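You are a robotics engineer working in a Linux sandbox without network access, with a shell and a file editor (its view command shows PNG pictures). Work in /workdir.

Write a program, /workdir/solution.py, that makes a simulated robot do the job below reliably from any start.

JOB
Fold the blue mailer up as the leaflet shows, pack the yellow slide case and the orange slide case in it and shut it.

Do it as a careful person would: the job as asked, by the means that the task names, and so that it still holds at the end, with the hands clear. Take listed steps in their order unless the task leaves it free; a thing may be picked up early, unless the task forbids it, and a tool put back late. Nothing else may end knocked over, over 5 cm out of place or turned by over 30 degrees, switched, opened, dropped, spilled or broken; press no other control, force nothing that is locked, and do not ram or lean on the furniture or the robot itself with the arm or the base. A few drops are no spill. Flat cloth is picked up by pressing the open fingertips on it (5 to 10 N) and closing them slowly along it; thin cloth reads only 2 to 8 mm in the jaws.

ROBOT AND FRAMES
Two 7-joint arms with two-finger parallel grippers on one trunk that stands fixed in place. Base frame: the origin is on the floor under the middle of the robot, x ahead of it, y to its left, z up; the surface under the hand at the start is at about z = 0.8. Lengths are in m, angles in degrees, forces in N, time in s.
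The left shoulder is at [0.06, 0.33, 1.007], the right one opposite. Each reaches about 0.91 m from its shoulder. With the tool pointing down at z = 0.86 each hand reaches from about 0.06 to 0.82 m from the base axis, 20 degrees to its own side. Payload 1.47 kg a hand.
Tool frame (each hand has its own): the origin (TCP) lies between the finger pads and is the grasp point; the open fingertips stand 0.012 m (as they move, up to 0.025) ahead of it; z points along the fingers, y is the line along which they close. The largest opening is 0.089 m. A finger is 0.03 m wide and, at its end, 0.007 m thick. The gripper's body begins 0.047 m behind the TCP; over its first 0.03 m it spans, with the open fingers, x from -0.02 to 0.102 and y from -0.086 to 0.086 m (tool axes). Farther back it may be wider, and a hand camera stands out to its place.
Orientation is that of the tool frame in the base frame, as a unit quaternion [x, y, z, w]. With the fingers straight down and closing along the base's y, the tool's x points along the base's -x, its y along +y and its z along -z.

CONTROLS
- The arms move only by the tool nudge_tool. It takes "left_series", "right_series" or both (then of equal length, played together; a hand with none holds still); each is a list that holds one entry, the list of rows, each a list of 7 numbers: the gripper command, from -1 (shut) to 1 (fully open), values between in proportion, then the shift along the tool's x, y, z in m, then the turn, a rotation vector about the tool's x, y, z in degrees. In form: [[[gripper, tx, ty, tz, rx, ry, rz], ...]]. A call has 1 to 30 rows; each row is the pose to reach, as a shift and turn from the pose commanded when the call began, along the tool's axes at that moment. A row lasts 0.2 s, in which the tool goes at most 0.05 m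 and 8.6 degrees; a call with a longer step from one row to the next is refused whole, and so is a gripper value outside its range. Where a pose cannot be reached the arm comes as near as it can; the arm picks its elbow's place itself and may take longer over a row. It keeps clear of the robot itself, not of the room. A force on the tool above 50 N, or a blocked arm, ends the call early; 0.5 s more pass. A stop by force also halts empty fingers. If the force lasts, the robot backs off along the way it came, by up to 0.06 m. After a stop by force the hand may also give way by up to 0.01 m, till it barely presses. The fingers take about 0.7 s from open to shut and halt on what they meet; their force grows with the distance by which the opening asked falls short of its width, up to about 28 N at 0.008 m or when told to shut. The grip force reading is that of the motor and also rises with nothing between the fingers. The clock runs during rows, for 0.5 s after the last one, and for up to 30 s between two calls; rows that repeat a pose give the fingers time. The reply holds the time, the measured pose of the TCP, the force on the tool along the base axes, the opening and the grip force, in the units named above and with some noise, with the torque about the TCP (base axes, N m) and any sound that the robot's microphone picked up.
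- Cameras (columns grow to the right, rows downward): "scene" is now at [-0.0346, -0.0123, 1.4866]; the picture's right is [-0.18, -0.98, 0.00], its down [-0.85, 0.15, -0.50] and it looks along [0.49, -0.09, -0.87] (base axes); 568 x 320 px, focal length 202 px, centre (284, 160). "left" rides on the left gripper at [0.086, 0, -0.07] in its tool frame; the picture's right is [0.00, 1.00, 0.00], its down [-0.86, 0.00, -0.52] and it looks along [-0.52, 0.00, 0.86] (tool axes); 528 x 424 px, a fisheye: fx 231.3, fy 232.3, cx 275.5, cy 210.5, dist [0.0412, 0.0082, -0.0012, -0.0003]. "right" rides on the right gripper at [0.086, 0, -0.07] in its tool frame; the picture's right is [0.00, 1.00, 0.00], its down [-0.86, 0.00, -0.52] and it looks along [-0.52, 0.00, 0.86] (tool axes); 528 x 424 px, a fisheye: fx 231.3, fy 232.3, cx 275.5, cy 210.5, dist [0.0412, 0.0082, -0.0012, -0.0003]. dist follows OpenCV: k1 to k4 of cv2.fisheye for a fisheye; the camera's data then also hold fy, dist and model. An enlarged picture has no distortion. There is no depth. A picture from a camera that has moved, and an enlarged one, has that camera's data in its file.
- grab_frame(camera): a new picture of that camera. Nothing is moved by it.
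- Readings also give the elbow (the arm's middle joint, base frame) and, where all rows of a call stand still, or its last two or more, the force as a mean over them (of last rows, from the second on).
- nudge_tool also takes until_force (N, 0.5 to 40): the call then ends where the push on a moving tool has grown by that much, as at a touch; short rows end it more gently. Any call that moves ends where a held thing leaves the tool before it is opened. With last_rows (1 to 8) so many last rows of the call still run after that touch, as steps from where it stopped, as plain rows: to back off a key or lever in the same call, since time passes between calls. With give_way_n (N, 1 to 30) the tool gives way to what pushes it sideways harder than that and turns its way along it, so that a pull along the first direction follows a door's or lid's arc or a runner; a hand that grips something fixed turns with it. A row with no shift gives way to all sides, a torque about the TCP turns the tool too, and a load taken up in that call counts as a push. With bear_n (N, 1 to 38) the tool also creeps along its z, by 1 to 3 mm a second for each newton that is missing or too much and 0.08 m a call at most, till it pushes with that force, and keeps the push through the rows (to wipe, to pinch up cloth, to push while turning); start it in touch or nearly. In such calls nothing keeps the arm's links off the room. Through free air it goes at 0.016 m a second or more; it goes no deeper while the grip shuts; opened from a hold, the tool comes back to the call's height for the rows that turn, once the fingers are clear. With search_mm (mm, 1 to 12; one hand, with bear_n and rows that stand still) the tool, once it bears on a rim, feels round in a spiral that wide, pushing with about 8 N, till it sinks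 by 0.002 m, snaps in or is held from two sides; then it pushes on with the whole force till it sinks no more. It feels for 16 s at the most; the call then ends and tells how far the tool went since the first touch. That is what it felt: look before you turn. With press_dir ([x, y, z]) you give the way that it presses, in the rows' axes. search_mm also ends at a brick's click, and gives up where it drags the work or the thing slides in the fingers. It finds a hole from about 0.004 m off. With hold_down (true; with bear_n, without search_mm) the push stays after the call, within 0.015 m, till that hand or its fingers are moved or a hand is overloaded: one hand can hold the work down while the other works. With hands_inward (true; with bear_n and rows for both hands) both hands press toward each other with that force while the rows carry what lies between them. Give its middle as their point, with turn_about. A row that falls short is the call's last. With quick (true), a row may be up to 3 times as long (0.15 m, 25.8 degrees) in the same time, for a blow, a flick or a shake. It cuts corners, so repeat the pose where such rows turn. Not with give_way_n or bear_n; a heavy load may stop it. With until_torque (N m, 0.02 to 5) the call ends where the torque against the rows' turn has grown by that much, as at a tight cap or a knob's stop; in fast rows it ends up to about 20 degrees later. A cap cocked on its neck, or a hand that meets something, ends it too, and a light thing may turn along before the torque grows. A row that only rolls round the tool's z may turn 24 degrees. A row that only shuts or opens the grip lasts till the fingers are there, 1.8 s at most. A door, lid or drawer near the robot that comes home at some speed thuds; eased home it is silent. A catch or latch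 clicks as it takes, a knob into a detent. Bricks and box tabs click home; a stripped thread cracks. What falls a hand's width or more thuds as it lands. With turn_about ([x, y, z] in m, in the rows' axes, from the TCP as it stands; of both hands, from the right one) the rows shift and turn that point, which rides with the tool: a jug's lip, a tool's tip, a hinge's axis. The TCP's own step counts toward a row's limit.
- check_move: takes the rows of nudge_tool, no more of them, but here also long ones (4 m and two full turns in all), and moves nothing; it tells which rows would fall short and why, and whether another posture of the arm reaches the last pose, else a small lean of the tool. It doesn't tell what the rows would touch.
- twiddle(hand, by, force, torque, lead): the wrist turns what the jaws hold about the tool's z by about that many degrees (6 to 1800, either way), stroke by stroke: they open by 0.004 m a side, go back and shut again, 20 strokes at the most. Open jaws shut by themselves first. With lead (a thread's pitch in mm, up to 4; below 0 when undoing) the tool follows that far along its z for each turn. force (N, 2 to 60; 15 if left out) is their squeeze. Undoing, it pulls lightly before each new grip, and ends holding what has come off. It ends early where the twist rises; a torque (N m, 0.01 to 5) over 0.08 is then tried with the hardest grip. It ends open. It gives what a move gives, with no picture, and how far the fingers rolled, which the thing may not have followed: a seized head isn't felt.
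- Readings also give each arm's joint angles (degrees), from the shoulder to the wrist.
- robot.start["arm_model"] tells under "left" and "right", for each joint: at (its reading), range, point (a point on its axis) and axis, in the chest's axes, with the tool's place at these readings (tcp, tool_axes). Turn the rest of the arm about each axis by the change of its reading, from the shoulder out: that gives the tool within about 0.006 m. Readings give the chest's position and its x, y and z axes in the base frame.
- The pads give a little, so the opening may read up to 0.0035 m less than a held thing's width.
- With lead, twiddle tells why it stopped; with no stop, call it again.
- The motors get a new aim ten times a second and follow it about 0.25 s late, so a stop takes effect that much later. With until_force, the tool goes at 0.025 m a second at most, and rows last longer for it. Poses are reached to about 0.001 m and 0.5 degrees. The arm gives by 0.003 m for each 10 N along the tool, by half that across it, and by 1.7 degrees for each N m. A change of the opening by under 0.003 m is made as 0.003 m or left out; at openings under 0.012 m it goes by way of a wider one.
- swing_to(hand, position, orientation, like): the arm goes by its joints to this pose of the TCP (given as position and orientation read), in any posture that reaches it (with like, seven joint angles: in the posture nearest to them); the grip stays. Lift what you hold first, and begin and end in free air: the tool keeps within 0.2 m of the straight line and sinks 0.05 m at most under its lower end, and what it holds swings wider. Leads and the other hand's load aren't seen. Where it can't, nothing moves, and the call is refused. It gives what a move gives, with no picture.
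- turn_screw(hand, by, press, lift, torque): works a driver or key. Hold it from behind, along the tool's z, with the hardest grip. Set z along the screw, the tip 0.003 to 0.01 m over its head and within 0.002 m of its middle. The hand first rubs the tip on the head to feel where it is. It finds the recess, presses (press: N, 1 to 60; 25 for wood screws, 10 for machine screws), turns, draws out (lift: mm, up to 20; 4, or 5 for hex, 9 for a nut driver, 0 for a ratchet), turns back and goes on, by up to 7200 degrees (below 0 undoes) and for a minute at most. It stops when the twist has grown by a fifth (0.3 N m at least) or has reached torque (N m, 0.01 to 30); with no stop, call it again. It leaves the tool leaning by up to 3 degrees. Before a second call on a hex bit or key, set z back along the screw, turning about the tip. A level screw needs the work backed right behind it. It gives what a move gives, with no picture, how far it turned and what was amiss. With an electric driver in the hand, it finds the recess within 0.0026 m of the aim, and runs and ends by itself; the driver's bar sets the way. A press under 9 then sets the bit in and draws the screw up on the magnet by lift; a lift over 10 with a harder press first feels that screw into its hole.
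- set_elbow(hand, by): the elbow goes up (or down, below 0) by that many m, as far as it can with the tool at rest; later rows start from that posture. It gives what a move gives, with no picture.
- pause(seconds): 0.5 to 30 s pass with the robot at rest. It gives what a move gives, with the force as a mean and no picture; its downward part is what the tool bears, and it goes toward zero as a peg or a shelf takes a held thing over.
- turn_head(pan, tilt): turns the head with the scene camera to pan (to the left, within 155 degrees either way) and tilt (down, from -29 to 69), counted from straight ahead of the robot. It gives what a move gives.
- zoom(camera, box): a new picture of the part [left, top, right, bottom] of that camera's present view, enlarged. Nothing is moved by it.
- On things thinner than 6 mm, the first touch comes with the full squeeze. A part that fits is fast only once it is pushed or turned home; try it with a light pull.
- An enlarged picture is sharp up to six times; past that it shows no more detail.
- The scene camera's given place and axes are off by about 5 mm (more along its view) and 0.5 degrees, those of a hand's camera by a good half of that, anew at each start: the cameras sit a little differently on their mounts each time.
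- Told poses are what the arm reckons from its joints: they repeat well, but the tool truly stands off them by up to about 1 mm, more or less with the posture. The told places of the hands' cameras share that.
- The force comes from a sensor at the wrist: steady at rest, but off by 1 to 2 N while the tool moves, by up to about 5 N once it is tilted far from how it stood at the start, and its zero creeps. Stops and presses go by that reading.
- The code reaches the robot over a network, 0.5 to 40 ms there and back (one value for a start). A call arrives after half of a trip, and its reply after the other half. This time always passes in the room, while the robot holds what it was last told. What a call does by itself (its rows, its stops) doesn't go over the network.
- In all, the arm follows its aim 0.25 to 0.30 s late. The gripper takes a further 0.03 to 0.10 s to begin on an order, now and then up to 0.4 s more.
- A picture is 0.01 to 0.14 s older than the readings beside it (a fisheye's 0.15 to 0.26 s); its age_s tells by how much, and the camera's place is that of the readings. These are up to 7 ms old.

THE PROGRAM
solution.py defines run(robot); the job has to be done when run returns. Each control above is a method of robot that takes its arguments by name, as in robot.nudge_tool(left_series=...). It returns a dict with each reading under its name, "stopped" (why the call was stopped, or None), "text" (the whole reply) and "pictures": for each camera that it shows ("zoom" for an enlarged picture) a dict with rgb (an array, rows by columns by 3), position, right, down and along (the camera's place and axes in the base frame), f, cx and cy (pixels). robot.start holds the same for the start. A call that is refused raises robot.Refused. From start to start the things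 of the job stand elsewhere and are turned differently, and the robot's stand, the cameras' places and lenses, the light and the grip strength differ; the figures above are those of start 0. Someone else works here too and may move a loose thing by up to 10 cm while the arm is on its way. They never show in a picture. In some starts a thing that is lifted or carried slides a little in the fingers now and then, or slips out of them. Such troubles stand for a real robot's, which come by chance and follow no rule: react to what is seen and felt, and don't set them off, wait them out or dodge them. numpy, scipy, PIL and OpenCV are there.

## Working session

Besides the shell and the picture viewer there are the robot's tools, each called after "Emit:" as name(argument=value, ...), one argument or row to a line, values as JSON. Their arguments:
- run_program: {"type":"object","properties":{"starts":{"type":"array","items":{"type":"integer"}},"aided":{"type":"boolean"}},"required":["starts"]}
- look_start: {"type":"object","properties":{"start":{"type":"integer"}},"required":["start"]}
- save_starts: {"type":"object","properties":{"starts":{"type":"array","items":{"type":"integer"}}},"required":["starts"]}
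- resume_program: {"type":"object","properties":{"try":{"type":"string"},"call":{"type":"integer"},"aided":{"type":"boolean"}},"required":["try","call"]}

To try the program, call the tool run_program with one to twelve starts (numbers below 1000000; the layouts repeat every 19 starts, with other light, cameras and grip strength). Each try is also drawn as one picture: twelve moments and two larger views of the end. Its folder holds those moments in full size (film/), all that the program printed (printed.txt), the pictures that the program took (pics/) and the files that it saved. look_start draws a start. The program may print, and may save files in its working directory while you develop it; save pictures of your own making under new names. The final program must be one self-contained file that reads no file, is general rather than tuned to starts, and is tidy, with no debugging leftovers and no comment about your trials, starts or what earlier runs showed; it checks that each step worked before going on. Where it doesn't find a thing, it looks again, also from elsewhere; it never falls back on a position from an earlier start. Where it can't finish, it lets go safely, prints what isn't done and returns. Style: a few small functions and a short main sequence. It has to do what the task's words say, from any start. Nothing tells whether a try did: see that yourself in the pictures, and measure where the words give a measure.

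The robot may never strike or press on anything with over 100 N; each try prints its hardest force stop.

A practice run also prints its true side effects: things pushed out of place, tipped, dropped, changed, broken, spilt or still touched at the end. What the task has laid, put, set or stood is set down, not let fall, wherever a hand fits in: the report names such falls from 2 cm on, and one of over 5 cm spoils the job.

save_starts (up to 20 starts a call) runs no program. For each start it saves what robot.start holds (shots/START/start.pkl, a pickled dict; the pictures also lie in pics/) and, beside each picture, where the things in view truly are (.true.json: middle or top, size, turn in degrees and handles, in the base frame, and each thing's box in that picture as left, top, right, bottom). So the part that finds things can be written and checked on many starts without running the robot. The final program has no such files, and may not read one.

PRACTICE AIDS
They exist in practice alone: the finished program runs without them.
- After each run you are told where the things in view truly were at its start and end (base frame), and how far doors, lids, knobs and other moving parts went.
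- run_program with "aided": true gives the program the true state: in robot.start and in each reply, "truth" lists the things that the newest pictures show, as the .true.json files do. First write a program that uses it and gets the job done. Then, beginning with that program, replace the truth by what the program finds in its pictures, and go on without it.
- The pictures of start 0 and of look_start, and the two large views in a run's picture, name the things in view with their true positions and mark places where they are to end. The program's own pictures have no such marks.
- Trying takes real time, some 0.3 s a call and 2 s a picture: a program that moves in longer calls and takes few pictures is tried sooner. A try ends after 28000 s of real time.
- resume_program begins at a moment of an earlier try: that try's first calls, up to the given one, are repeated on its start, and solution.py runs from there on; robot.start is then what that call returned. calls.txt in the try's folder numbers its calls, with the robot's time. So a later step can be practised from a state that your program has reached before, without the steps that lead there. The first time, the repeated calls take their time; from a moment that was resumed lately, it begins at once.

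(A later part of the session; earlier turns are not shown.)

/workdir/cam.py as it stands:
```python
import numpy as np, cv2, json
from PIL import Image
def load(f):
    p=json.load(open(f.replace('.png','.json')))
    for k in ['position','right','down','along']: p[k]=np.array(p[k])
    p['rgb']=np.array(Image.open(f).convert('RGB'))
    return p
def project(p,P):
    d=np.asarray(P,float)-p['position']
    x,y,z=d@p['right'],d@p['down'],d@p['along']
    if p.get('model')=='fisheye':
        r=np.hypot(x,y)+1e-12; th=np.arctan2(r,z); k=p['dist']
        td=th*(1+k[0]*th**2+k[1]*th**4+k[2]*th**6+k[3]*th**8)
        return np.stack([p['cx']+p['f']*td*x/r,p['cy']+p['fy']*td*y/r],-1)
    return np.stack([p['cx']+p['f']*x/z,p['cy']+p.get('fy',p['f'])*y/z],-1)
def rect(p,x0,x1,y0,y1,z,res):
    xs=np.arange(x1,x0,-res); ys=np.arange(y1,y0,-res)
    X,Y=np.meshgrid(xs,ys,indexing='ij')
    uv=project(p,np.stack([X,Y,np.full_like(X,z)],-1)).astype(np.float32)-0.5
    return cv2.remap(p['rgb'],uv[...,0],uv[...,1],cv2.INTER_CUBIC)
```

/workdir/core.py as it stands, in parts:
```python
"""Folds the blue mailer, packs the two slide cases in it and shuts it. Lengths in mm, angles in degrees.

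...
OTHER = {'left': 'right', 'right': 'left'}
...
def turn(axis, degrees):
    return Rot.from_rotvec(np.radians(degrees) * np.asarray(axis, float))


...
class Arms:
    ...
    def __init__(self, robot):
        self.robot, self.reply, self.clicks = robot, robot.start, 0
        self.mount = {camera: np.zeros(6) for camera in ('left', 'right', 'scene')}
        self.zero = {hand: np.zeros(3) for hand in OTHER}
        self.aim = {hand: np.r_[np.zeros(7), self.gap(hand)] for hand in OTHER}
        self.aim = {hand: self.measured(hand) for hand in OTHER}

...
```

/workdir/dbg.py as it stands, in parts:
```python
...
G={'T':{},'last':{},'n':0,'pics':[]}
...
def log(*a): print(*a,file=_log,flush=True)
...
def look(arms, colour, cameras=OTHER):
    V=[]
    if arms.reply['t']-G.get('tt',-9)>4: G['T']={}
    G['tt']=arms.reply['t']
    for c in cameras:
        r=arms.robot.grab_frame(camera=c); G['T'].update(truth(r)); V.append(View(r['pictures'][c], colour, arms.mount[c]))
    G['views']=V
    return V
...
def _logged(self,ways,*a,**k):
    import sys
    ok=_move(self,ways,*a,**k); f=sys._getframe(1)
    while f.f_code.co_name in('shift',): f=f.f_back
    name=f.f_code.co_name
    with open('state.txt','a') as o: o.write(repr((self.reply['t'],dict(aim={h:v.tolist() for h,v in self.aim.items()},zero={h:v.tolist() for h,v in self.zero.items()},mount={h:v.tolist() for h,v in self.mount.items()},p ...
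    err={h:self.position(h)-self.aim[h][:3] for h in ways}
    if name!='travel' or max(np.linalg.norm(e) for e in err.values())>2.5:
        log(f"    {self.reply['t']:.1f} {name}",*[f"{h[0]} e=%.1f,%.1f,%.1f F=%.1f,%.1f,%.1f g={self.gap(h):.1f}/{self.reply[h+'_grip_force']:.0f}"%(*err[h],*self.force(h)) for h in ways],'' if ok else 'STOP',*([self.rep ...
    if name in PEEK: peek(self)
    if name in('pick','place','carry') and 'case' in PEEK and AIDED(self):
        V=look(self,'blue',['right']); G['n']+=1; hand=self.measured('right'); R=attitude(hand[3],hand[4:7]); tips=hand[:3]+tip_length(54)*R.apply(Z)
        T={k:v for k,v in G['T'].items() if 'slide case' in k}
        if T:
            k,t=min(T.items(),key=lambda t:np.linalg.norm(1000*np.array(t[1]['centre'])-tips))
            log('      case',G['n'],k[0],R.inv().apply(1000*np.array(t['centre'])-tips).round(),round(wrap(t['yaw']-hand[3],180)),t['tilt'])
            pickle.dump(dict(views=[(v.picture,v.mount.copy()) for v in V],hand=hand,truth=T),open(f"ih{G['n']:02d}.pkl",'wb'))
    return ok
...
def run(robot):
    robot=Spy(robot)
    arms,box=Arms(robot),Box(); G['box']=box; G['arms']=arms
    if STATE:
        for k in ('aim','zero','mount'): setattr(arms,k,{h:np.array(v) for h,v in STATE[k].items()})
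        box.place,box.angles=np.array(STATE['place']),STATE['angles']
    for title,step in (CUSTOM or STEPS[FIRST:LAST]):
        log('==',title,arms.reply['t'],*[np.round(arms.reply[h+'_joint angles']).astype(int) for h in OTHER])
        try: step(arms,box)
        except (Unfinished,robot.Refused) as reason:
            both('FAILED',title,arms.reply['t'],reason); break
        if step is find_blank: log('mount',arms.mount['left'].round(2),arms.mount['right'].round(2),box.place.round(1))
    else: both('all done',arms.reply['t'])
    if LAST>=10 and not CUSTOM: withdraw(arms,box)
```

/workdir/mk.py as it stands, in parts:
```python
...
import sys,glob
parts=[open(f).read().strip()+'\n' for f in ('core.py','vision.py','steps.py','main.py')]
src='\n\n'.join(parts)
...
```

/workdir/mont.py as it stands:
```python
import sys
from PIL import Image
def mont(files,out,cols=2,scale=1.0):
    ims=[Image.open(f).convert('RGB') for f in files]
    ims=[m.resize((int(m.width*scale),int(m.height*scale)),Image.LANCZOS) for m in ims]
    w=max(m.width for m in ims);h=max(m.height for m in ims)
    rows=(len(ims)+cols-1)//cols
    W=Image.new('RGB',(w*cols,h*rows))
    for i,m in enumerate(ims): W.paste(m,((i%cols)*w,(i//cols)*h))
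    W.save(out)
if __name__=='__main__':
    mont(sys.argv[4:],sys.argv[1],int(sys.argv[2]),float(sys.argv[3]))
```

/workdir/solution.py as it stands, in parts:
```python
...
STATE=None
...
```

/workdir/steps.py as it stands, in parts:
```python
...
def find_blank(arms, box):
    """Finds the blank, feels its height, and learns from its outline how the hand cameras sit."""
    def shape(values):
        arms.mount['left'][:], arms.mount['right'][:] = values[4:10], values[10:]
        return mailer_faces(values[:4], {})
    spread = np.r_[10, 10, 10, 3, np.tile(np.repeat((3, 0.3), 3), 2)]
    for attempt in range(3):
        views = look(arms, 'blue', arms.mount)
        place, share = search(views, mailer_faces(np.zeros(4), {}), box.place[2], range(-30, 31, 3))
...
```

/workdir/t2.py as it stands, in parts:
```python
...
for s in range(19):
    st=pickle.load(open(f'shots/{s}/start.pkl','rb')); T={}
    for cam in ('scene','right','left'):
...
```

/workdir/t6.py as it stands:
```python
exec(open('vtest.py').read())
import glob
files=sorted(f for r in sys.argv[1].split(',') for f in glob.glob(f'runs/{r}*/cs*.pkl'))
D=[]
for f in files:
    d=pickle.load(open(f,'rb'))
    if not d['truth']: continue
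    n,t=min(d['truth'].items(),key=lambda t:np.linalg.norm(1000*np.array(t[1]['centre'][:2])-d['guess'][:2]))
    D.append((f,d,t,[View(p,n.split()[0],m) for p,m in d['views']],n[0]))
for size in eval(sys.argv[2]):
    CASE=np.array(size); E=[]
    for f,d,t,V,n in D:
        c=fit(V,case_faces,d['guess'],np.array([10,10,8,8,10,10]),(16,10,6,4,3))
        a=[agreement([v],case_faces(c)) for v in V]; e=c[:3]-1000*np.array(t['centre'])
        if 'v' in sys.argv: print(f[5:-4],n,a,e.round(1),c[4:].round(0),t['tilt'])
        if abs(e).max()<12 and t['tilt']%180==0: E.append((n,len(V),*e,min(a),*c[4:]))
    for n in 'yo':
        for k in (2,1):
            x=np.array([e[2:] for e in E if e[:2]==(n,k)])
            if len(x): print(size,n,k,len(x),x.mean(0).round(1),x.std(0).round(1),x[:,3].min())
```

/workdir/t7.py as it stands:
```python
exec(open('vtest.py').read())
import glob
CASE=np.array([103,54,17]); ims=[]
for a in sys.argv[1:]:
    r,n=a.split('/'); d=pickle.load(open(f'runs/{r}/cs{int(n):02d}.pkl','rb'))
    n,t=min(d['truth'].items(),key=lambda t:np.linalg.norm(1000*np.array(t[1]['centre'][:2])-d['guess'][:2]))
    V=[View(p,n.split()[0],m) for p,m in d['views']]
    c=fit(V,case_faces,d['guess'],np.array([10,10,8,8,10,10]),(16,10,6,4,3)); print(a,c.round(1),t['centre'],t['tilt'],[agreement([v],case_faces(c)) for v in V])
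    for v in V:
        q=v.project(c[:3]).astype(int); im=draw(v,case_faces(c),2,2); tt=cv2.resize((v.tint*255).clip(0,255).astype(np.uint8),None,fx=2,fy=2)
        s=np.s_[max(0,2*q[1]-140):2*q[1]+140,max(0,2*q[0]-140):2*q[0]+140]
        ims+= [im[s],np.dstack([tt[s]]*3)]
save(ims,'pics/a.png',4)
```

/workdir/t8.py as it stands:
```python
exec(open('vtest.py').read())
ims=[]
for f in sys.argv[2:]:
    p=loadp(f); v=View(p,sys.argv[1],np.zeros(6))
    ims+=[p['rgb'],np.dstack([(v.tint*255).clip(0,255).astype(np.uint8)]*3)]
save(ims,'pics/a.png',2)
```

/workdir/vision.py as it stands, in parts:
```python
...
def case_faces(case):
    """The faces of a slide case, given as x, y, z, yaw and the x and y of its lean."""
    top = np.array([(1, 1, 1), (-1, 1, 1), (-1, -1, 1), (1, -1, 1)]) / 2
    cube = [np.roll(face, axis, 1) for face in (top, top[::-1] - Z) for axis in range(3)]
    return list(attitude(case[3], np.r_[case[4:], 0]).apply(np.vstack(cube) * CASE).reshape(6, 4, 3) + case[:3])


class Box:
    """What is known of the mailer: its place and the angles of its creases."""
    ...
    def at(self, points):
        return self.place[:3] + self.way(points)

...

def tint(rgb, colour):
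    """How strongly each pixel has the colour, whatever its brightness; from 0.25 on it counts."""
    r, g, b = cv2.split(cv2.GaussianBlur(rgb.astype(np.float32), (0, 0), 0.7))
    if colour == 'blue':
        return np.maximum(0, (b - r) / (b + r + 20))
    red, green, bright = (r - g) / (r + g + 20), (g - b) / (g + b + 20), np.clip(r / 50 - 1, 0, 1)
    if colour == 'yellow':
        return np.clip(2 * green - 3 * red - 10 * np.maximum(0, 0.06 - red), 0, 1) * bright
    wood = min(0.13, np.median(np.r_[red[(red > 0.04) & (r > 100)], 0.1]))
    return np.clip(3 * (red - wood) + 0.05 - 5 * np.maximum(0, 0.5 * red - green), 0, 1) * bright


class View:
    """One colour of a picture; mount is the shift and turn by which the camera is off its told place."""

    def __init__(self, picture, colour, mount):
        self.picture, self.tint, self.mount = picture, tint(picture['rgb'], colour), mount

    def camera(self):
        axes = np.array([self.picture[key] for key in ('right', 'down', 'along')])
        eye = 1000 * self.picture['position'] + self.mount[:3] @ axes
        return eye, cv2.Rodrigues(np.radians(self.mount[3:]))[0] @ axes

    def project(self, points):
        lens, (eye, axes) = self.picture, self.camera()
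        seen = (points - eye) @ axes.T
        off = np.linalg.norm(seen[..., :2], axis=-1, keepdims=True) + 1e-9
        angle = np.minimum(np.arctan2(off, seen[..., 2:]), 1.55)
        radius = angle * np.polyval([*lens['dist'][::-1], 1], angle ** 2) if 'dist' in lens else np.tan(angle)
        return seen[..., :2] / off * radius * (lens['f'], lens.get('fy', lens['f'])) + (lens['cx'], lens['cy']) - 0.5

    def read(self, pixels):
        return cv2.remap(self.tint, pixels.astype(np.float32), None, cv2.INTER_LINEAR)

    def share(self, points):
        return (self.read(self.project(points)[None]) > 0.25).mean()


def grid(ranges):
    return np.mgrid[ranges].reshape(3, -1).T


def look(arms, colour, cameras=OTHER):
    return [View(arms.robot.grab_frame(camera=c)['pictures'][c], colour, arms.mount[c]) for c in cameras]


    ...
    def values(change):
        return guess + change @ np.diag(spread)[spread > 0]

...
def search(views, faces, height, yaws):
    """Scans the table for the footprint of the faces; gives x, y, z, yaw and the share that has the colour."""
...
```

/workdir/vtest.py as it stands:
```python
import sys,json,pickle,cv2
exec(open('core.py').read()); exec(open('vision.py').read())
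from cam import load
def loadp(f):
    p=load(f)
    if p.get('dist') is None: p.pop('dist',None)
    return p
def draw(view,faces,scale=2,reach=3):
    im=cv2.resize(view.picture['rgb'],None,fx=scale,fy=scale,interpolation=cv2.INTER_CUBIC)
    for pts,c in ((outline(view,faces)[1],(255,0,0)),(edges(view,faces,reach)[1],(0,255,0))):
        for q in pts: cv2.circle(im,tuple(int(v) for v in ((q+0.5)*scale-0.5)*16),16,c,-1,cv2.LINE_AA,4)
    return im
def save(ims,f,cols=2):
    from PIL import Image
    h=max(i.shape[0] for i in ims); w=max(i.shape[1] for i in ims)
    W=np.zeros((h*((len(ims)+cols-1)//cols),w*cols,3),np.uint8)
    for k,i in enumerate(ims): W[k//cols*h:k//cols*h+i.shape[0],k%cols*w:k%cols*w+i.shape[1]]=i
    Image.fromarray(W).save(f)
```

Emit:
save_starts(
  starts=[39,40,41,42,43,44,45,46,47,48,49,50,51,52,53,54,55,56,57,58],
)

```text
shots/39: start.pkl, pics/000_scene.true.json, pics/000_right.true.json, pics/000_left.true.json
shots/40: start.pkl, pics/000_scene.true.json, pics/000_right.true.json, pics/000_left.true.json
shots/41: start.pkl, pics/000_scene.true.json, pics/000_right.true.json, pics/000_left.true.json
shots/42: start.pkl, pics/000_scene.true.json, pics/000_right.true.json, pics/000_left.true.json
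shots/43: start.pkl, pics/000_scene.true.json, pics/000_right.true.json, pics/000_left.true.json
shots/44: start.pkl, pics/000_scene.true.json, pics/000_right.true.json, pics/000_left.true.json
shots/45: start.pkl, pics/000_scene.true.json, pics/000_right.true.json, pics/000_left.true.json
shots/46: start.pkl, pics/000_scene.true.json, pics/000_right.true.json, pics/000_left.true.json
shots/47: start.pkl, pics/000_scene.true.json, pics/000_right.true.json, pics/000_left.true.json
shots/48: start.pkl, pics/000_scene.true.json, pics/000_right.true.json, pics/000_left.true.json
shots/49: start.pkl, pics/000_scene.true.json, pics/000_right.true.json, pics/000_left.true.json
shots/50: start.pkl, pics/000_scene.true.json, pics/000_right.true.json, pics/000_left.true.json
shots/51: start.pkl, pics/000_scene.true.json, pics/000_right.true.json, pics/000_left.true.json
shots/52: start.pkl, pics/000_scene.true.json, pics/000_right.true.json, pics/000_left.true.json
shots/53: start.pkl, pics/000_scene.true.json, pics/000_right.true.json, pics/000_left.true.json
shots/54: start.pkl, pics/000_scene.true.json, pics/000_right.true.json, pics/000_left.true.json
shots/55: start.pkl, pics/000_scene.true.json, pics/000_right.true.json, pics/000_left.true.json
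shots/56: start.pkl, pics/000_scene.true.json, pics/000_right.true.json, pics/000_left.true.json
shots/57: start.pkl, pics/000_scene.true.json, pics/000_right.true.json, pics/000_left.true.json
shots/58: start.pkl, pics/000_scene.true.json, pics/000_right.true.json, pics/000_left.true.json
```

```bash
cd /workdir && cat > t9.py <<'EOF'
exec(open('vtest.py').read())
import glob,os
rows=[];ims=[]
for s in range(200):
  if not os.path.exists(f'shots/{s}'): continue
  for cam in ('right','left'):
    f=f'shots/{s}/pics/000_{cam}.png'; p=loadp(f); v=View(p,'blue',np.zeros(6))
    t=json.load(open(f.replace('.png','.true.json'))); t=t['things'] if isinstance(t,dict) else t
    T={a['name']:a for a in t}; out={}
    def col(P):
        q=v.project(P); ok=(q>3).all(1)&(q<(524,420)).all(1)&(q[:,1]<250)
        if ok.sum()<8: return None
        q=np.rint(q[ok]).astype(int); return np.median(p['rgb'][q[:,1],q[:,0]],0)
    for n in ('yellow','orange'):
        a=T.get(n+' slide case')
        if a:
            c=1000*np.array(a['centre']); R=turn(Z,a['yaw'])
            out[n]=col(c+R.apply([(x,y,9) for x in np.linspace(-42,42,12) for y in (-21,21)]))
    m=T.get('blue mailer')
    if m:
        c=1000*np.array(m['centre'])
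        out['board']=col(c+np.array([(x,y,-1) for x in (-132,-105,105,132) for y in np.linspace(-185,-145,6)]))
        out['blue']=col(c+np.array([(x,y,2) for x in (-50,0,50) for y in np.linspace(-100,50,6)]))
        out['table']=col(c+np.array([(x,y,-16) for x in np.linspace(-120,120,7) for y in (-400,-450)]))
    rows.append((s,cam,out))
pickle.dump(rows,open('cols.pkl','wb'))
sw=np.zeros((len(rows)//2*14,2*5*40+20,3),np.uint8)
for i,(s,cam,o) in enumerate(rows):
    for k,n in enumerate(('yellow','orange','table','board','blue')):
        if o.get(n) is not None: sw[i//2*14:i//2*14+13,i%2*220+k*40:i%2*220+k*40+40]=o[n]
save([sw],'pics/a.png',1)
EOF
python t9.py
```

```text
(no output)
```

View /workdir/pics/a.png

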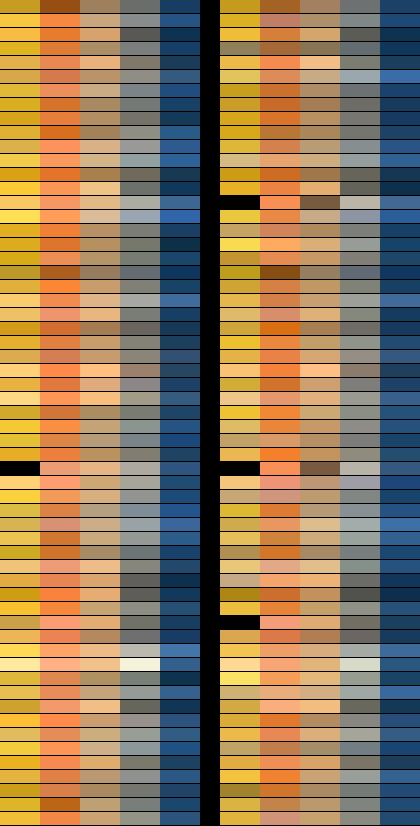

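```bash
cd /workdir && cat > t10.py <<'EOF'
import pickle,numpy as np,cv2
from PIL import Image
rows=pickle.load(open('cols.pkl','rb'))
C={'yellow':(200,180,0),'orange':(255,60,0),'table':(120,80,30),'board':(100,100,100)}
W=np.full((520,1040,3),255,np.uint8)
for k in (0,1):
  for x in np.arange(-.1,.5,.1): cv2.line(W,(int(k*520+100+x*900),0),(int(k*520+100+x*900),519),(220,220,220))
  for y in np.arange(0,.8,.1): cv2.line(W,(k*520,int(460-y*600)),(k*520+519,int(460-y*600)),(220,220,220))
  for s,cam,o in rows:
    if o.get('board') is None: continue
    for n,c in C.items():
        if o.get(n) is None: continue
        r,g,b=o[n]/(o['board']/o['board'].mean() if k else 1)
        red,green=(r-g)/(r+g+20),(g-b)/(g+b+20)
        cv2.circle(W,(int(k*520+100+red*900),int(460-green*600)),3 if cam=='right' else 2,c,-1 if cam=='right' else 1)
Image.fromarray(W).save('pics/a.png')
EOF
python t10.py
```

```text
(no output)
```

View /workdir/pics/a.png

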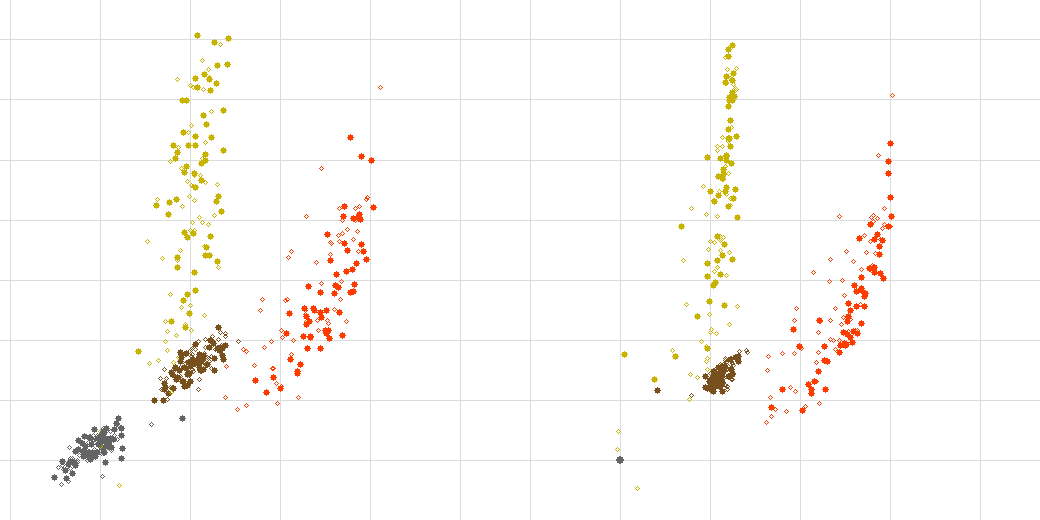

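```bash
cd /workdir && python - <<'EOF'
import re
s=open('vision.py').read()
a=s.index('def tint('); b=s.index('    def camera(self)')
s=s[:a]+'''def tint(rgb, colour):
    """How strongly each pixel has the colour, whatever its brightness; from 0.25 on it counts."""
    r, g, b = cv2.split(cv2.GaussianBlur(rgb.astype(np.float32), (0, 0), 0.7))
    if colour == 'blue':
        return np.maximum(0, (b - r) / (b + r + 20))
    red, green, bright = (r - g) / (r + g + 20), (g - b) / (g + b + 20), np.clip(r / 50 - 1, 0, 1)
    if colour == 'yellow':
        return bright * np.maximum(0, 4 * green - 6 * red - 20 * np.maximum(0, 0.06 - red))
    return bright * np.maximum(0, 5 * red - 0.75 * green - 0.45 - 10 * np.maximum(0, 0.3 * red - green))


class View:
    """One colour of a picture; mount is the shift and turn by which the camera is off its told place."""

    def __init__(self, picture, colour, mount, cast):
        self.picture, self.tint, self.mount = picture, tint(picture['rgb'] / cast, colour), mount

'''+s[b:]
s=s.replace('''    def read(self, pixels):
        return cv2.remap(self.tint, pixels.astype(np.float32), None, cv2.INTER_LINEAR)
''','''    def read(self, pixels):
        return cv2.remap(self.tint, pixels.astype(np.float32), None, cv2.INTER_LINEAR)
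''')
open('vision_new.py','w').write(s)
EOF
cat > t11.py <<'EOF'
exec(open('vtest.py').read().replace('vision.py','vision_new.py'))
import glob
P=grid(np.s_[-128:129:256,130:300:10,0:1])
P=np.r_[P,grid(np.s_[-120:121:10,320:351:15,0:1])]
for d in sorted(glob.glob('runs/03[89]*')):
    l=[l for l in open(d+'/log.txt') if l.startswith('mount')][0]
    place=np.array(l.split('[')[-1].strip(' ]\n').split(),float); box=Box(); box.place=place
    out=[]
    for f in sorted(glob.glob(d+'/pics/0*_right.png'))[1:5]:
        p=loadp(f); v=View(p,'blue',np.zeros(6),1)
        c=cv2.remap(p['rgb'],v.project(box.at(grid(np.s_[-128:129:256,-200:-135:4,0:1])))[None].astype(np.float32),None,1)[0]
        c=np.median(c[c.min(1)>40],0); out.append(f'{c.mean():.0f} {(c/c.mean()).round(2)}')
    print(d[5:],*out)
EOF
python t11.py
```

```text
038_start10 136 [0.99 1.   1.  ] 136 [0.99 1.01 1.01] 140 [0.98 1.   1.01] 132 [0.98 1.01 1.01]
038_start11 158 [0.94 1.03 1.03] 145 [0.95 1.02 1.03] 152 [0.95 1.02 1.03] 152 [0.95 1.02 1.03]
038_start12 106 [1.09 1.03 0.88] 96 [1.09 1.04 0.87] 92 [1.09 1.04 0.87] 107 [1.08 1.04 0.88]
038_start14 178 [1.02 1.02 0.96] 154 [1.02 1.02 0.96] 166 [1.02 1.02 0.97] 166 [1.02 1.02 0.96]
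038_start16 118 [1.02 1.01 0.97] 121 [1.02 1.02 0.97] 106 [1.02 1.02 0.97] 111 [1.02 1.01 0.96]
038_start3 114 [0.98 1.02 1.  ] 131 [0.97 1.02 1.01] 115 [0.97 1.02 1.01] 125 [0.97 1.02 1.01]
038_start5 147 [1.03 1.01 0.95] 160 [1.03 1.01 0.95] 156 [1.03 1.01 0.96] 148 [1.04 1.01 0.95]
038_start7 116 [0.99 1.02 0.99] 112 [0.99 1.02 0.99] 130 [0.99 1.02 1.  ] 112 [0.99 1.02 0.99]
039_start20 109 [1.02 1.02 0.95] 104 [1.03 1.03 0.95] 106 [1.03 1.03 0.95] 106 [1.02 1.02 0.96]
039_start21 186 [1.01 1.01 0.98] 168 [1.01 1.01 0.98] 184 [1.   1.01 0.99] 175 [1.01 1.01 0.98]
039_start25 142 [1.06 1.01 0.92] 129 [1.06 1.02 0.92] 154 [1.05 1.02 0.93] 125 [1.06 1.01 0.93]
039_start28 148 [1.07 1.03 0.9 ] 134 [1.07 1.03 0.91] 131 [1.07 1.03 0.9 ] 123 [1.07 1.03 0.9 ]
039_start32 128 [1.07 1.02 0.91] 123 [1.06 1.02 0.91] 118 [1.07 1.02 0.91] 118 [1.06 1.02 0.91]
039_start34 172 [1.04 1.02 0.94] 146 [1.01 1.02 0.97] 134 [1.   1.02 0.98] 153 [1.03 1.02 0.95]
039_start36 146 [0.92 1.01 1.07] 145 [0.92 1.01 1.07] 145 [0.91 1.01 1.07] 134 [0.91 1.01 1.08]
039_start38 150 [0.99 1.02 0.99] 131 [0.98 1.03 1.  ] 111 [0.98 1.02 1.  ] 150 [0.98 1.03 1.  ]
039_start46 156 [1.03 1.01 0.96] 182 [1.02 1.01 0.96] 166 [1.02 1.01 0.96] 170 [1.03 1.01 0.96]
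039_start56 120 [1.01 1.02 0.97] 122 [1.01 1.03 0.96] 97 [1.01 1.03 0.96] 122 [1.01 1.02 0.97]
```

```bash
cd /workdir && cat > t11.py <<'EOF'
exec(open('vtest.py').read().replace('vision.py','vision_new.py'))
import glob
def cast(rgb):
    px=rgb[::4,::4].reshape(-1,3).astype(float)
    c=np.ones(3)
    for tol in (0.3,0.15):
        q=px/c
        g=px[(np.ptp(q,axis=1)<tol*q.mean(1))&(px.min(1)>60)&(px.max(1)<230)]
        c=np.median(g/g.mean(1,keepdims=True),0)
    return c
for d in sorted(glob.glob('runs/03[89]*')):
    l=[l for l in open(d+'/log.txt') if l.startswith('mount')][0]
    place=np.array(l.split('[')[-1].strip(' ]\n').split(),float); box=Box(); box.place=place
    f=sorted(glob.glob(d+'/pics/0*_right.png'))[2]
    p=loadp(f); v=View(p,'blue',np.zeros(6),1)
    c=cv2.remap(p['rgb'],v.project(box.at(grid(np.s_[-128:129:256,-200:-135:4,0:1])))[None].astype(np.float32),None,1)[0]
    c=np.median(c[c.min(1)>40],0); c=c/c.mean()
    E=np.array([cast(p['rgb'])-c for f in glob.glob(d+'/cs*.pkl') for p,m in pickle.load(open(f,'rb'))['views']] or [cast(p['rgb'])-c])
    print(d[5:],c.round(2),len(E),E.mean(0).round(3),abs(E).max(0).round(3))
EOF
python t11.py
```

```text
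038_start10 [0.99 1.01 1.01] 16 [ 0.005 -0.007  0.001] [0.012 0.01  0.003]
038_start11 [0.95 1.02 1.03] 10 [-0.002 -0.001  0.   ] [0.005 0.002 0.002]
038_start12 [1.09 1.04 0.87] 5 [-0.001 -0.007  0.007] [0.004 0.011 0.011]
038_start14 [1.02 1.02 0.96] 8 [ 0.003 -0.007  0.003] [0.008 0.012 0.004]
038_start16 [1.02 1.02 0.97] 8 [ 0.002 -0.004  0.001] [0.004 0.006 0.003]
038_start3 [0.97 1.02 1.01] 10 [ 0.006 -0.004 -0.003] [0.009 0.007 0.005]
038_start5 [1.03 1.01 0.95] 24 [ 0.007 -0.005 -0.003] [0.024 0.014 0.009]
038_start7 [0.99 1.02 0.99] 6 [ 0.008 -0.008 -0.002] [0.031 0.013 0.024]
039_start20 [1.03 1.03 0.95] 6 [ 0.009 -0.012  0.001] [0.029 0.018 0.016]
039_start21 [1.01 1.01 0.98] 6 [ 0.005 -0.006 -0.001] [0.014 0.007 0.011]
039_start25 [1.06 1.02 0.92] 6 [ 0.005 -0.012  0.006] [0.036 0.021 0.016]
039_start28 [1.07 1.03 0.91] 1 [ 0.02  -0.008 -0.007] [0.02  0.008 0.007]
039_start32 [1.06 1.02 0.91] 6 [ 0.006 -0.008  0.   ] [0.009 0.013 0.002]
039_start34 [1.01 1.02 0.97] 10 [ 0.018 -0.005 -0.011] [0.024 0.009 0.021]
039_start36 [0.92 1.01 1.07] 6 [ 0.017 -0.005 -0.016] [0.096 0.009 0.093]
039_start38 [0.98 1.03 1.  ] 6 [ 0.012 -0.01  -0.002] [0.017 0.013 0.004]
039_start46 [1.02 1.01 0.96] 6 [ 0.007 -0.007 -0.002] [0.013 0.012 0.004]
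039_start56 [1.01 1.03 0.96] 6 [ 0.012 -0.012 -0.   ] [0.017 0.017 0.003]
```

```bash
cd /workdir && mv vision_new.py vision.py && python - <<'EOF'
s=open('vision.py').read()
s=s.replace('''    def share(self, points):
''','''    def cast(self, points):
        """The camera's colour cast, judged by points that are grey."""
        colours = cv2.remap(self.picture['rgb'], np.float32(self.project(points)[None]), None, cv2.INTER_LINEAR)[0]
        grey = np.median(colours[colours.min(1) > 30], axis=0)
        return grey / grey.mean()

    def share(self, points):
''')
s=s.replace('''    return [View(arms.robot.grab_frame(camera=c)['pictures'][c], colour, arms.mount[c]) for c in cameras]''',
'''    return [View(arms.robot.grab_frame(camera=c)['pictures'][c], colour, arms.mount[c], arms.cast[c]) for c in cameras]''')
open('vision.py','w').write(s)
s=open('core.py').read()
s=s.replace('''        self.zero = {hand: np.zeros(3)''','''        self.cast = {camera: np.ones(3) for camera in self.mount}
        self.zero = {hand: np.zeros(3)''')
open('core.py','w').write(s)
s=open('steps.py').read()
s=s.replace('''        shape(values)
        box.place = values[:4]
        return
''','''        shape(values)
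        box.place = values[:4]
        board = box.at(grid(np.s_[-132:133:264, -200:300:5, 0:1]))
        arms.cast.update({hand: view.cast(board) for hand, view in zip(OTHER, views[-2:])})
        return
''')
open('steps.py','w').write(s)
s=open('dbg.py').read()
s=s.replace("colour, arms.mount[c]))","colour, arms.mount[c], arms.cast[c]))")
s=s.replace("mount={h:v.tolist() for h,v in self.mount.items()},","mount={h:v.tolist() for h,v in self.mount.items()},cast={h:v.tolist() for h,v in self.cast.items()},")
s=s.replace("for k in ('aim','zero','mount'): setattr","for k in {'aim','zero','mount','cast'}&set(STATE): setattr")
s=s.replace("box.place.round(1))\n    else","'cast',arms.cast['left'].round(2),arms.cast['right'].round(2),box.place.round(1))\n    else")
open('dbg.py','w').write(s)
s=open('vtest.py').read()
s+='''import glob,functools
@functools.cache
def runcast(d,cam='right'):
    l=[l for l in open(d+'/log.txt') if l.startswith('mount')][0]
    box=Box(); box.place=np.array(l.split('[')[-1].strip(' ]\\n').split(),float)
    f=sorted(glob.glob(d+f'/pics/0*_{cam}.png'))[4]
    return View(loadp(f),'blue',np.zeros(6),1).cast(box.at(grid(np.s_[-132:133:264, -200:300:5, 0:1])))
'''
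open('vtest.py','w').write(s)
for f,a,b in (('t6.py',"View(p,n.split()[0],m)","View(p,n.split()[0],m,runcast(f.rsplit('/',1)[0]))"),('t7.py',"View(p,n.split()[0],m)","View(p,n.split()[0],m,runcast('runs/'+r))"),('t8.py',"np.zeros(6))","np.zeros(6),runcast(f.split('/pics')[0]))")):
    s=open(f).read(); assert a in s; open(f,'w').write(s.replace(a,b))
EOF
python -c "
exec(open('vtest.py').read())
for d in sorted(glob.glob('runs/039*')): print(d,runcast(d).round(2),runcast(d,'left').round(2))
"
python t8.py yellow runs/039_start28/pics/033_right.png runs/039_start28/pics/040_right.png; python t6.py 038,039 "[(103,54,17),(104,55,18)]"
```

```text
runs/039_start20 [1.02 1.03 0.95] [1.05 1.03 0.92]
runs/039_start21 [1.01 1.01 0.98] [1.   1.02 0.98]
runs/039_start25 [1.07 1.01 0.92] [1.05 1.01 0.94]
runs/039_start28 [1.07 1.03 0.9 ] [1.02 1.02 0.96]
runs/039_start32 [1.06 1.02 0.91] [1.05 1.02 0.92]
runs/039_start34 [1.02 1.03 0.96] [0.95 0.99 1.06]
runs/039_start36 [0.91 1.01 1.08] [0.94 1.02 1.04]
runs/039_start38 [0.97 1.02 1.01] [0.98 1.02 1.  ]
runs/039_start46 [1.03 1.01 0.96] [0.99 1.01 0.99]
runs/039_start56 [1.01 1.02 0.97] [0.98 1.03 0.99]
(103, 54, 17) y 2 21 [-0.2 -0.3 -0.3 33.9 -0.9  0. ] [1.  0.8 0.7 3.3 1.7 0.7] 28.0
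(103, 54, 17) y 1 16 [ 0.7  0.  -0.6 40.6  0.5 -1.6] [1.5 0.6 1.5 2.2 0.7 1.1] 38.0
(103, 54, 17) o 2 23 [ 0.1 -0.2  1.8 36.7 -0.5  0.7] [0.7 0.7 1.  3.1 1.8 1.8] 28.0
(103, 54, 17) o 1 17 [ 1.5  0.2  1.8 41.3  0.9  1.8] [1.7 0.8 2.4 1.7 2.3 1.8] 39.0
(104, 55, 18) y 2 21 [-1.3 -0.3 -3.1 33.2 -0.5  0.4] [1.1 1.  0.9 3.4 0.8 1.2] 28.0
(104, 55, 18) y 1 16 [-0.6  0.7 -4.  41.   1.2 -1. ] [1.5 0.6 1.5 2.3 0.8 1. ] 38.0
(104, 55, 18) o 2 23 [-0.2 -0.2 -1.1 35.8  1.3 -0.8] [0.8 0.8 1.2 5.  2.2 3.4] 21.0
(104, 55, 18) o 1 17 [ 0.3 -0.2 -1.7 41.6  1.8  1.3] [1.6 0.8 2.2 2.3 2.2 1.8] 39.0
```

View /workdir/pics/a.png

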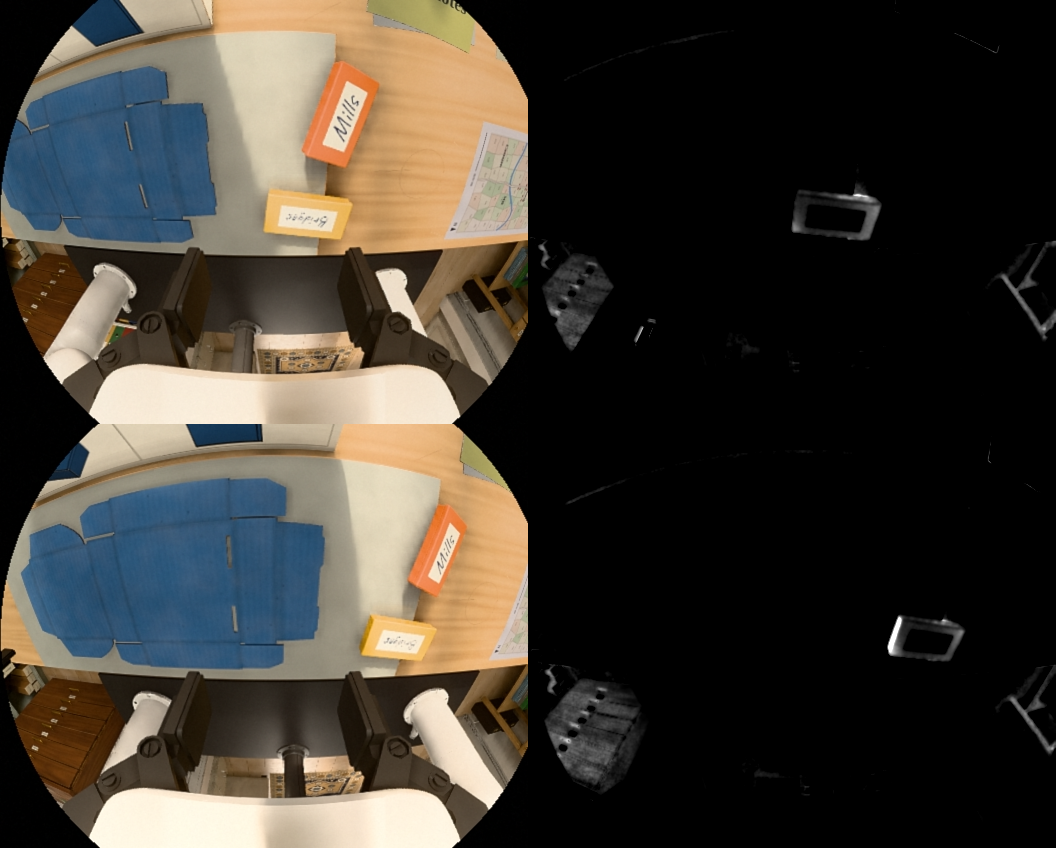

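```bash
cd /workdir && sed -i 's|np.clip(r / 50 - 1, 0, 1)|np.clip(r / 40 - 1.75, 0, 1)|' vision.py && cat > t12.py <<'EOF'
exec(open('vtest.py').read())
import os
ims=[]
for s in range(200):
    if not os.path.exists(f'shots/{s}'): continue
    f=f'shots/{s}/pics/000_right.png'; p=loadp(f)
    t=json.load(open(f.replace('.png','.true.json'))); t=t['things'] if isinstance(t,dict) else t
    T={a['name']:a for a in t}; box=Box(); box.place=np.r_[1000*np.array(T['blue mailer']['centre'][:2]),815,0]
    cast=View(p,'blue',np.zeros(6),1).cast(box.at(grid(np.s_[-132:133:264, -200:300:5, 0:1])))
    out=[]
    for n in ('yellow','orange'):
        v=View(p,n,np.zeros(6),cast); spot,share=search([v],case_faces(np.zeros(6)),829,range(0,180,6))
        a=T.get(n+' slide case')
        if not a: continue
        c=1000*np.array(a['centre']); e=np.linalg.norm(spot[:2]-c[:2])
        if share<0.7 or e>10:
            out.append(f'{n} {share:.2f} {e:.0f}')
            q=v.project(c).astype(int); pad=lambda im:np.pad(im,((60,60),(60,60),(0,0)))[q[1]:q[1]+120,q[0]:q[0]+120]
            ims+=[pad(p['rgb']),pad(np.dstack([(v.tint*255).clip(0,255).astype(np.uint8)]*3))]
    if out: print(s,cast.round(2),*out)
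save(ims,'pics/a.png',8)
EOF
python t12.py
```

```text
1 [0.98 1.02 1.01] yellow 0.32 17
15 [0.93 1.   1.07] yellow 0.38 9
22 [1.   1.03 0.96] yellow 0.29 32
26 [1.18 0.98 0.84] yellow 0.24 2 orange 0.34 10
28 [1.06 1.03 0.91] yellow 0.37 4
33 [1.04 1.01 0.95] yellow 0.18 570
34 [0.99 1.03 0.98] yellow 0.40 3
36 [0.91 1.01 1.08] yellow 0.34 31
39 [0.95 1.03 1.02] yellow 0.38 13
40 [1.03 1.03 0.94] yellow 0.10 37
47 [1.03 1.03 0.94] yellow 0.11 623
```

View /workdir/pics/a.png

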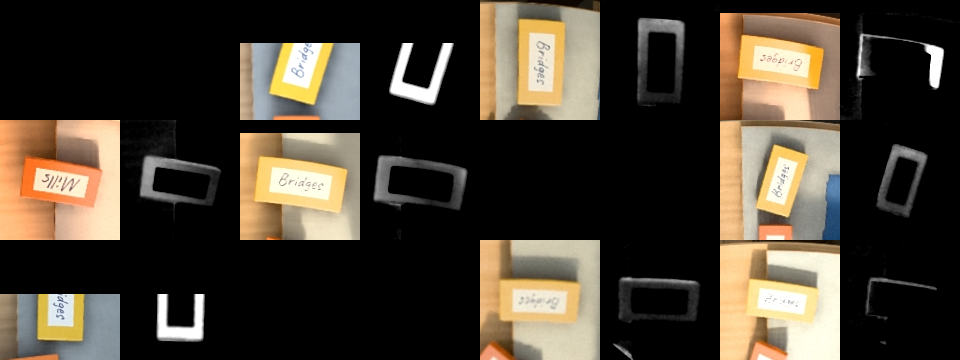

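```bash
cd /workdir && python mont.py pics/a.png 2 0.8 shots/26/pics/000_right.png shots/26/pics/000_left.png shots/47/pics/000_right.png shots/47/pics/000_left.png
```

```text
(no output)
```

View /workdir/pics/a.png

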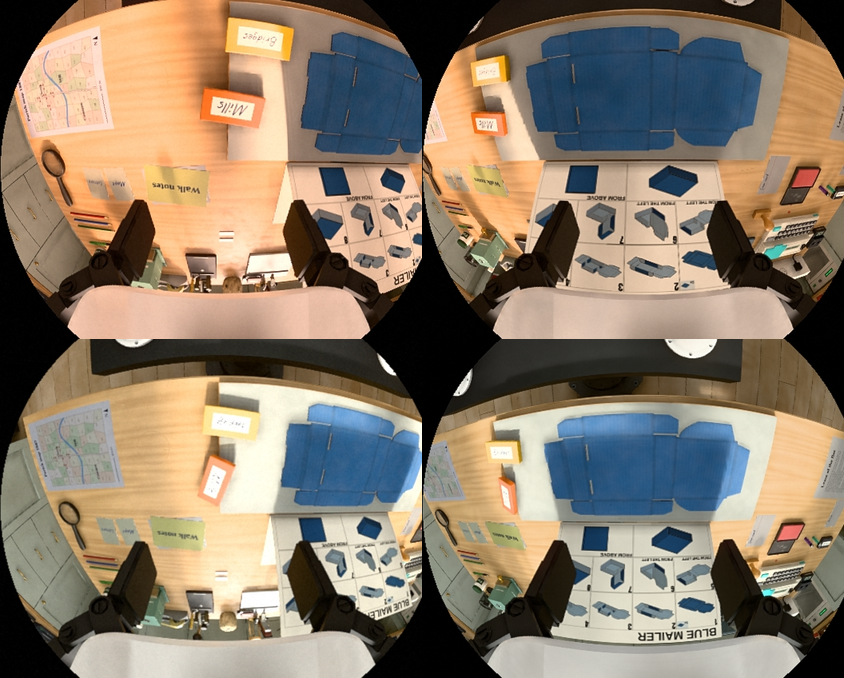

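```bash
cd /workdir && python - <<'EOF'
s=open('vision.py').read()
a=s.index("    if colour == 'yellow':"); b=s.index('class View')
s=s[:a]+'''    if colour == 'yellow':
        return bright * np.maximum(0, 6 * green - 9 * red - 60 * np.maximum(0, 0.035 - red))
    return bright * np.maximum(0, 8 * red - 1.2 * green - 0.8 - 15 * np.maximum(0, 0.3 * red - green))


'''+s[b:]
open('vision.py','w').write(s)
s=open('t12.py').read()
s=s.replace("        if share<0.7 or e>10:","""        G=grid(np.s_[200:700:4,-550:400:4,805:806]); G=G[np.linalg.norm(G[:,:2]-c[:2],axis=1)>80]
        fp=sum((v.read(v.project(g)[None])>0.25).sum() for g in np.array_split(G,4))*16/5720
        if fp>0.1: out.append(f'{n} FP {fp:.2f}')
        if (share<0.7 or e>10) and v.project(c)[1]>35:""")
open('t12.py','w').write(s)
EOF
python t12.py;  python t6.py 038,039 "[(103,54,17)]"
```

```text
0 [0.99 1.01 0.99] yellow FP 0.34
1 [0.98 1.02 1.01] yellow FP 0.11
2 [1.01 1.02 0.97] yellow FP 1.31
4 [1.07 1.02 0.91] yellow FP 0.20
5 [1.03 1.01 0.96] yellow FP 0.13
7 [0.98 1.02 0.99] yellow FP 0.10
9 [1.02 1.03 0.95] yellow FP 0.26
10 [0.98 1.01 1.  ] yellow FP 0.11
11 [0.94 1.03 1.03] yellow FP 0.12
12 [1.08 1.04 0.88] yellow FP 0.20
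13 [0.99 1.03 0.97] yellow FP 1.34
16 [1.02 1.01 0.97] yellow FP 0.11
18 [1.   1.04 0.96] yellow FP 0.92
19 [0.93 1.01 1.06] yellow FP 0.27
20 [1.02 1.03 0.95] yellow FP 0.25
21 [1.01 1.01 0.98] yellow FP 0.23
22 [1.   1.03 0.96] yellow FP 1.92 yellow 0.57 323
23 [1.06 1.01 0.93] yellow FP 0.17
26 [1.18 0.98 0.84] yellow FP 1.92 yellow 0.55 163 orange 0.38 10
27 [1.02 1.   0.98] yellow FP 0.30
28 [1.06 1.03 0.91] yellow FP 0.18
30 [0.97 1.03 1.  ] yellow FP 0.11
31 [0.94 1.01 1.05] yellow FP 0.11
32 [1.06 1.02 0.92] yellow FP 0.21
34 [0.99 1.03 0.98] yellow FP 0.66
35 [0.99 1.02 0.99] yellow FP 0.11
36 [0.91 1.01 1.08] yellow FP 0.11
38 [0.97 1.02 1.01] yellow FP 0.10
39 [0.95 1.03 1.02] yellow FP 0.13
40 [1.03 1.03 0.94] yellow FP 0.25 yellow 0.70 623
41 [1.   1.02 0.98] yellow FP 2.44
42 [1.03 1.02 0.95] yellow FP 1.71
44 [1.04 1.03 0.94] yellow FP 0.27
45 [1.   1.   1.01] yellow FP 0.97
46 [1.03 1.01 0.97] yellow FP 0.12
48 [0.99 1.04 0.97] yellow FP 0.15
49 [0.98 1.02 1.  ] yellow FP 0.12
50 [1.03 1.03 0.94] yellow FP 0.20
51 [1.05 0.99 0.96] yellow FP 0.10 orange FP 0.68
53 [0.94 1.02 1.05] yellow FP 0.15
54 [1.05 1.03 0.92] yellow FP 0.14
55 [0.99 1.01 1.  ] yellow FP 0.14
57 [0.97 1.04 0.99] yellow FP 0.44
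58 [1.03 1.02 0.95] yellow FP 0.11
(103, 54, 17) y 2 21 [-0.2 -0.3 -0.4 33.7 -0.8  0. ] [1.  0.8 0.7 3.4 1.7 0.8] 28.0
(103, 54, 17) y 1 16 [ 0.6  0.1 -1.  40.3  0.5 -1.3] [1.4 0.6 1.6 1.3 0.6 1. ] 38.0
(103, 54, 17) o 2 23 [ 0.1 -0.2  1.3 37.3 -0.3  0.7] [0.7 0.7 1.  2.  1.6 1.5] 34.0
(103, 54, 17) o 1 17 [ 0.8 -0.1  0.4 41.5  1.4  1.9] [1.5 0.7 2.4 2.3 2.  1.7] 39.0
```

```bash
cd /workdir && cat > t10.py <<'EOF'
import pickle,numpy as np,cv2
from PIL import Image
rows=pickle.load(open('cols.pkl','rb'))
C={'yellow':(200,180,0),'orange':(255,60,0),'table':(120,80,30),'board':(100,100,100)}
W=np.full((520,1040,3),255,np.uint8)
for k,cc in enumerate((1/150,1/80)):
  ex=lambda v:v+cc*np.maximum(0,v-200)**2
  for x in np.arange(-.1,.5,.1): cv2.line(W,(int(k*520+100+x*900),0),(int(k*520+100+x*900),519),(220,220,220))
  for y in np.arange(0,.8,.1): cv2.line(W,(k*520,int(460-y*600)),(k*520+519,int(460-y*600)),(220,220,220))
  for s,cam,o in rows:
    if o.get('board') is None: continue
    for n,c in C.items():
        if o.get(n) is None: continue
        r,g,b=ex(o[n])/(o['board']/o['board'].mean())
        red,green=(r-g)/(r+g+20),(g-b)/(g+b+20)
        cv2.circle(W,(int(k*520+100+red*900),int(460-green*600)),3 if cam=='right' else 2,c,-1 if cam=='right' else 1)
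Image.fromarray(W).save('pics/a.png')
EOF
python t10.py
```

```text
(no output)
```

View /workdir/pics/a.png

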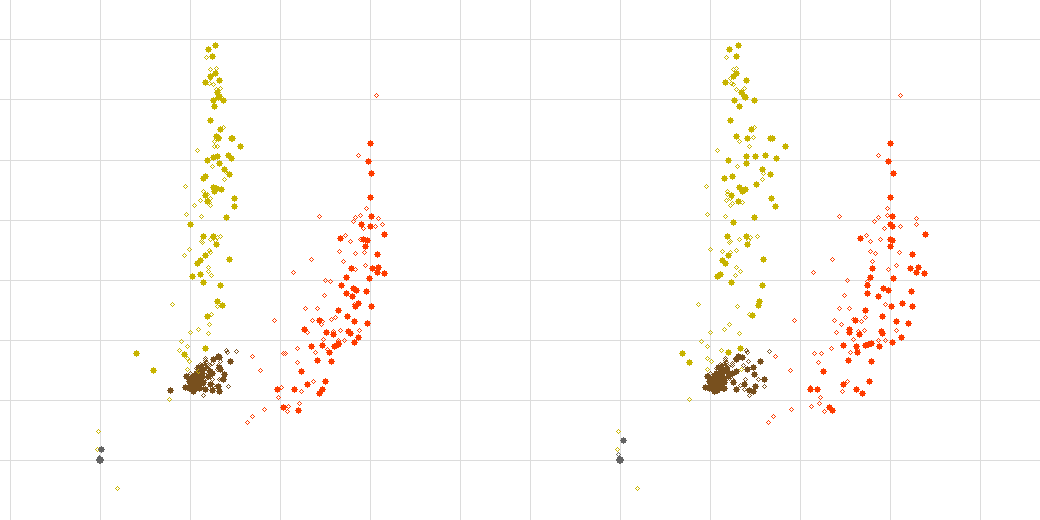

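```bash
cd /workdir && python - <<'EOF'
s=open('vision.py').read()
a=s.index("def tint("); b=s.index('class View')
s=s[:a]+'''def tint(rgb, cast, colour):
    """How strongly each pixel has the colour, whatever its brightness; from 0.25 on it counts."""
    rgb = cv2.GaussianBlur(rgb.astype(np.float32), (0, 0), 0.7)
    r, g, b = cv2.split(np.float32(rgb / cast))
    if colour == 'blue':
        return np.maximum(0, (b - r) / (b + r + 20))
    red, green, bright = (r - g) / (r + g + 20), (g - b) / (g + b + 20), np.clip(r / 40 - 1.75, 0, 1)
    if colour == 'yellow':
        olive = np.maximum(0, 0.07 - red) * (rgb[..., 0] < 240)
        return bright * np.maximum(0, 6 * green - 9 * red - 60 * olive)
    return bright * np.maximum(0, 8 * red - 1.2 * green - 0.8 - 15 * np.maximum(0, 0.3 * red - green))


'''+s[b:]
s=s.replace("tint(picture['rgb'] / cast, colour)","tint(picture['rgb'], cast, colour)")
open('vision.py','w').write(s)
EOF
sed -i 's/if fp>0.1:/if fp>0.25:/' t12.py; python t12.py;  python t6.py 038,039 "[(103,54,17)]"
```

```text
2 [1.01 1.02 0.97] yellow FP 0.30
13 [0.99 1.03 0.97] yellow FP 1.21
18 [1.   1.04 0.96] yellow FP 0.90
22 [1.   1.03 0.96] yellow 0.39 4
26 [1.18 0.98 0.84] yellow FP 7.07 orange 0.38 10
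40 [1.03 1.03 0.94] yellow 0.20 11
51 [1.05 0.99 0.96] orange FP 0.68
57 [0.97 1.04 0.99] yellow FP 0.35
(103, 54, 17) y 2 21 [-0.2 -0.3 -0.4 33.5 -0.8  0.1] [1.  0.8 0.7 3.6 1.6 0.8] 28.0
(103, 54, 17) y 1 16 [ 0.5  0.1 -1.2 40.4  0.6 -1.2] [1.3 0.5 1.5 1.3 0.6 1. ] 38.0
(103, 54, 17) o 2 23 [ 0.1 -0.2  1.3 37.3 -0.3  0.7] [0.7 0.7 1.  2.  1.6 1.5] 34.0
(103, 54, 17) o 1 17 [ 0.8 -0.1  0.4 41.5  1.4  1.9] [1.5 0.7 2.4 2.3 2.  1.7] 39.0
```

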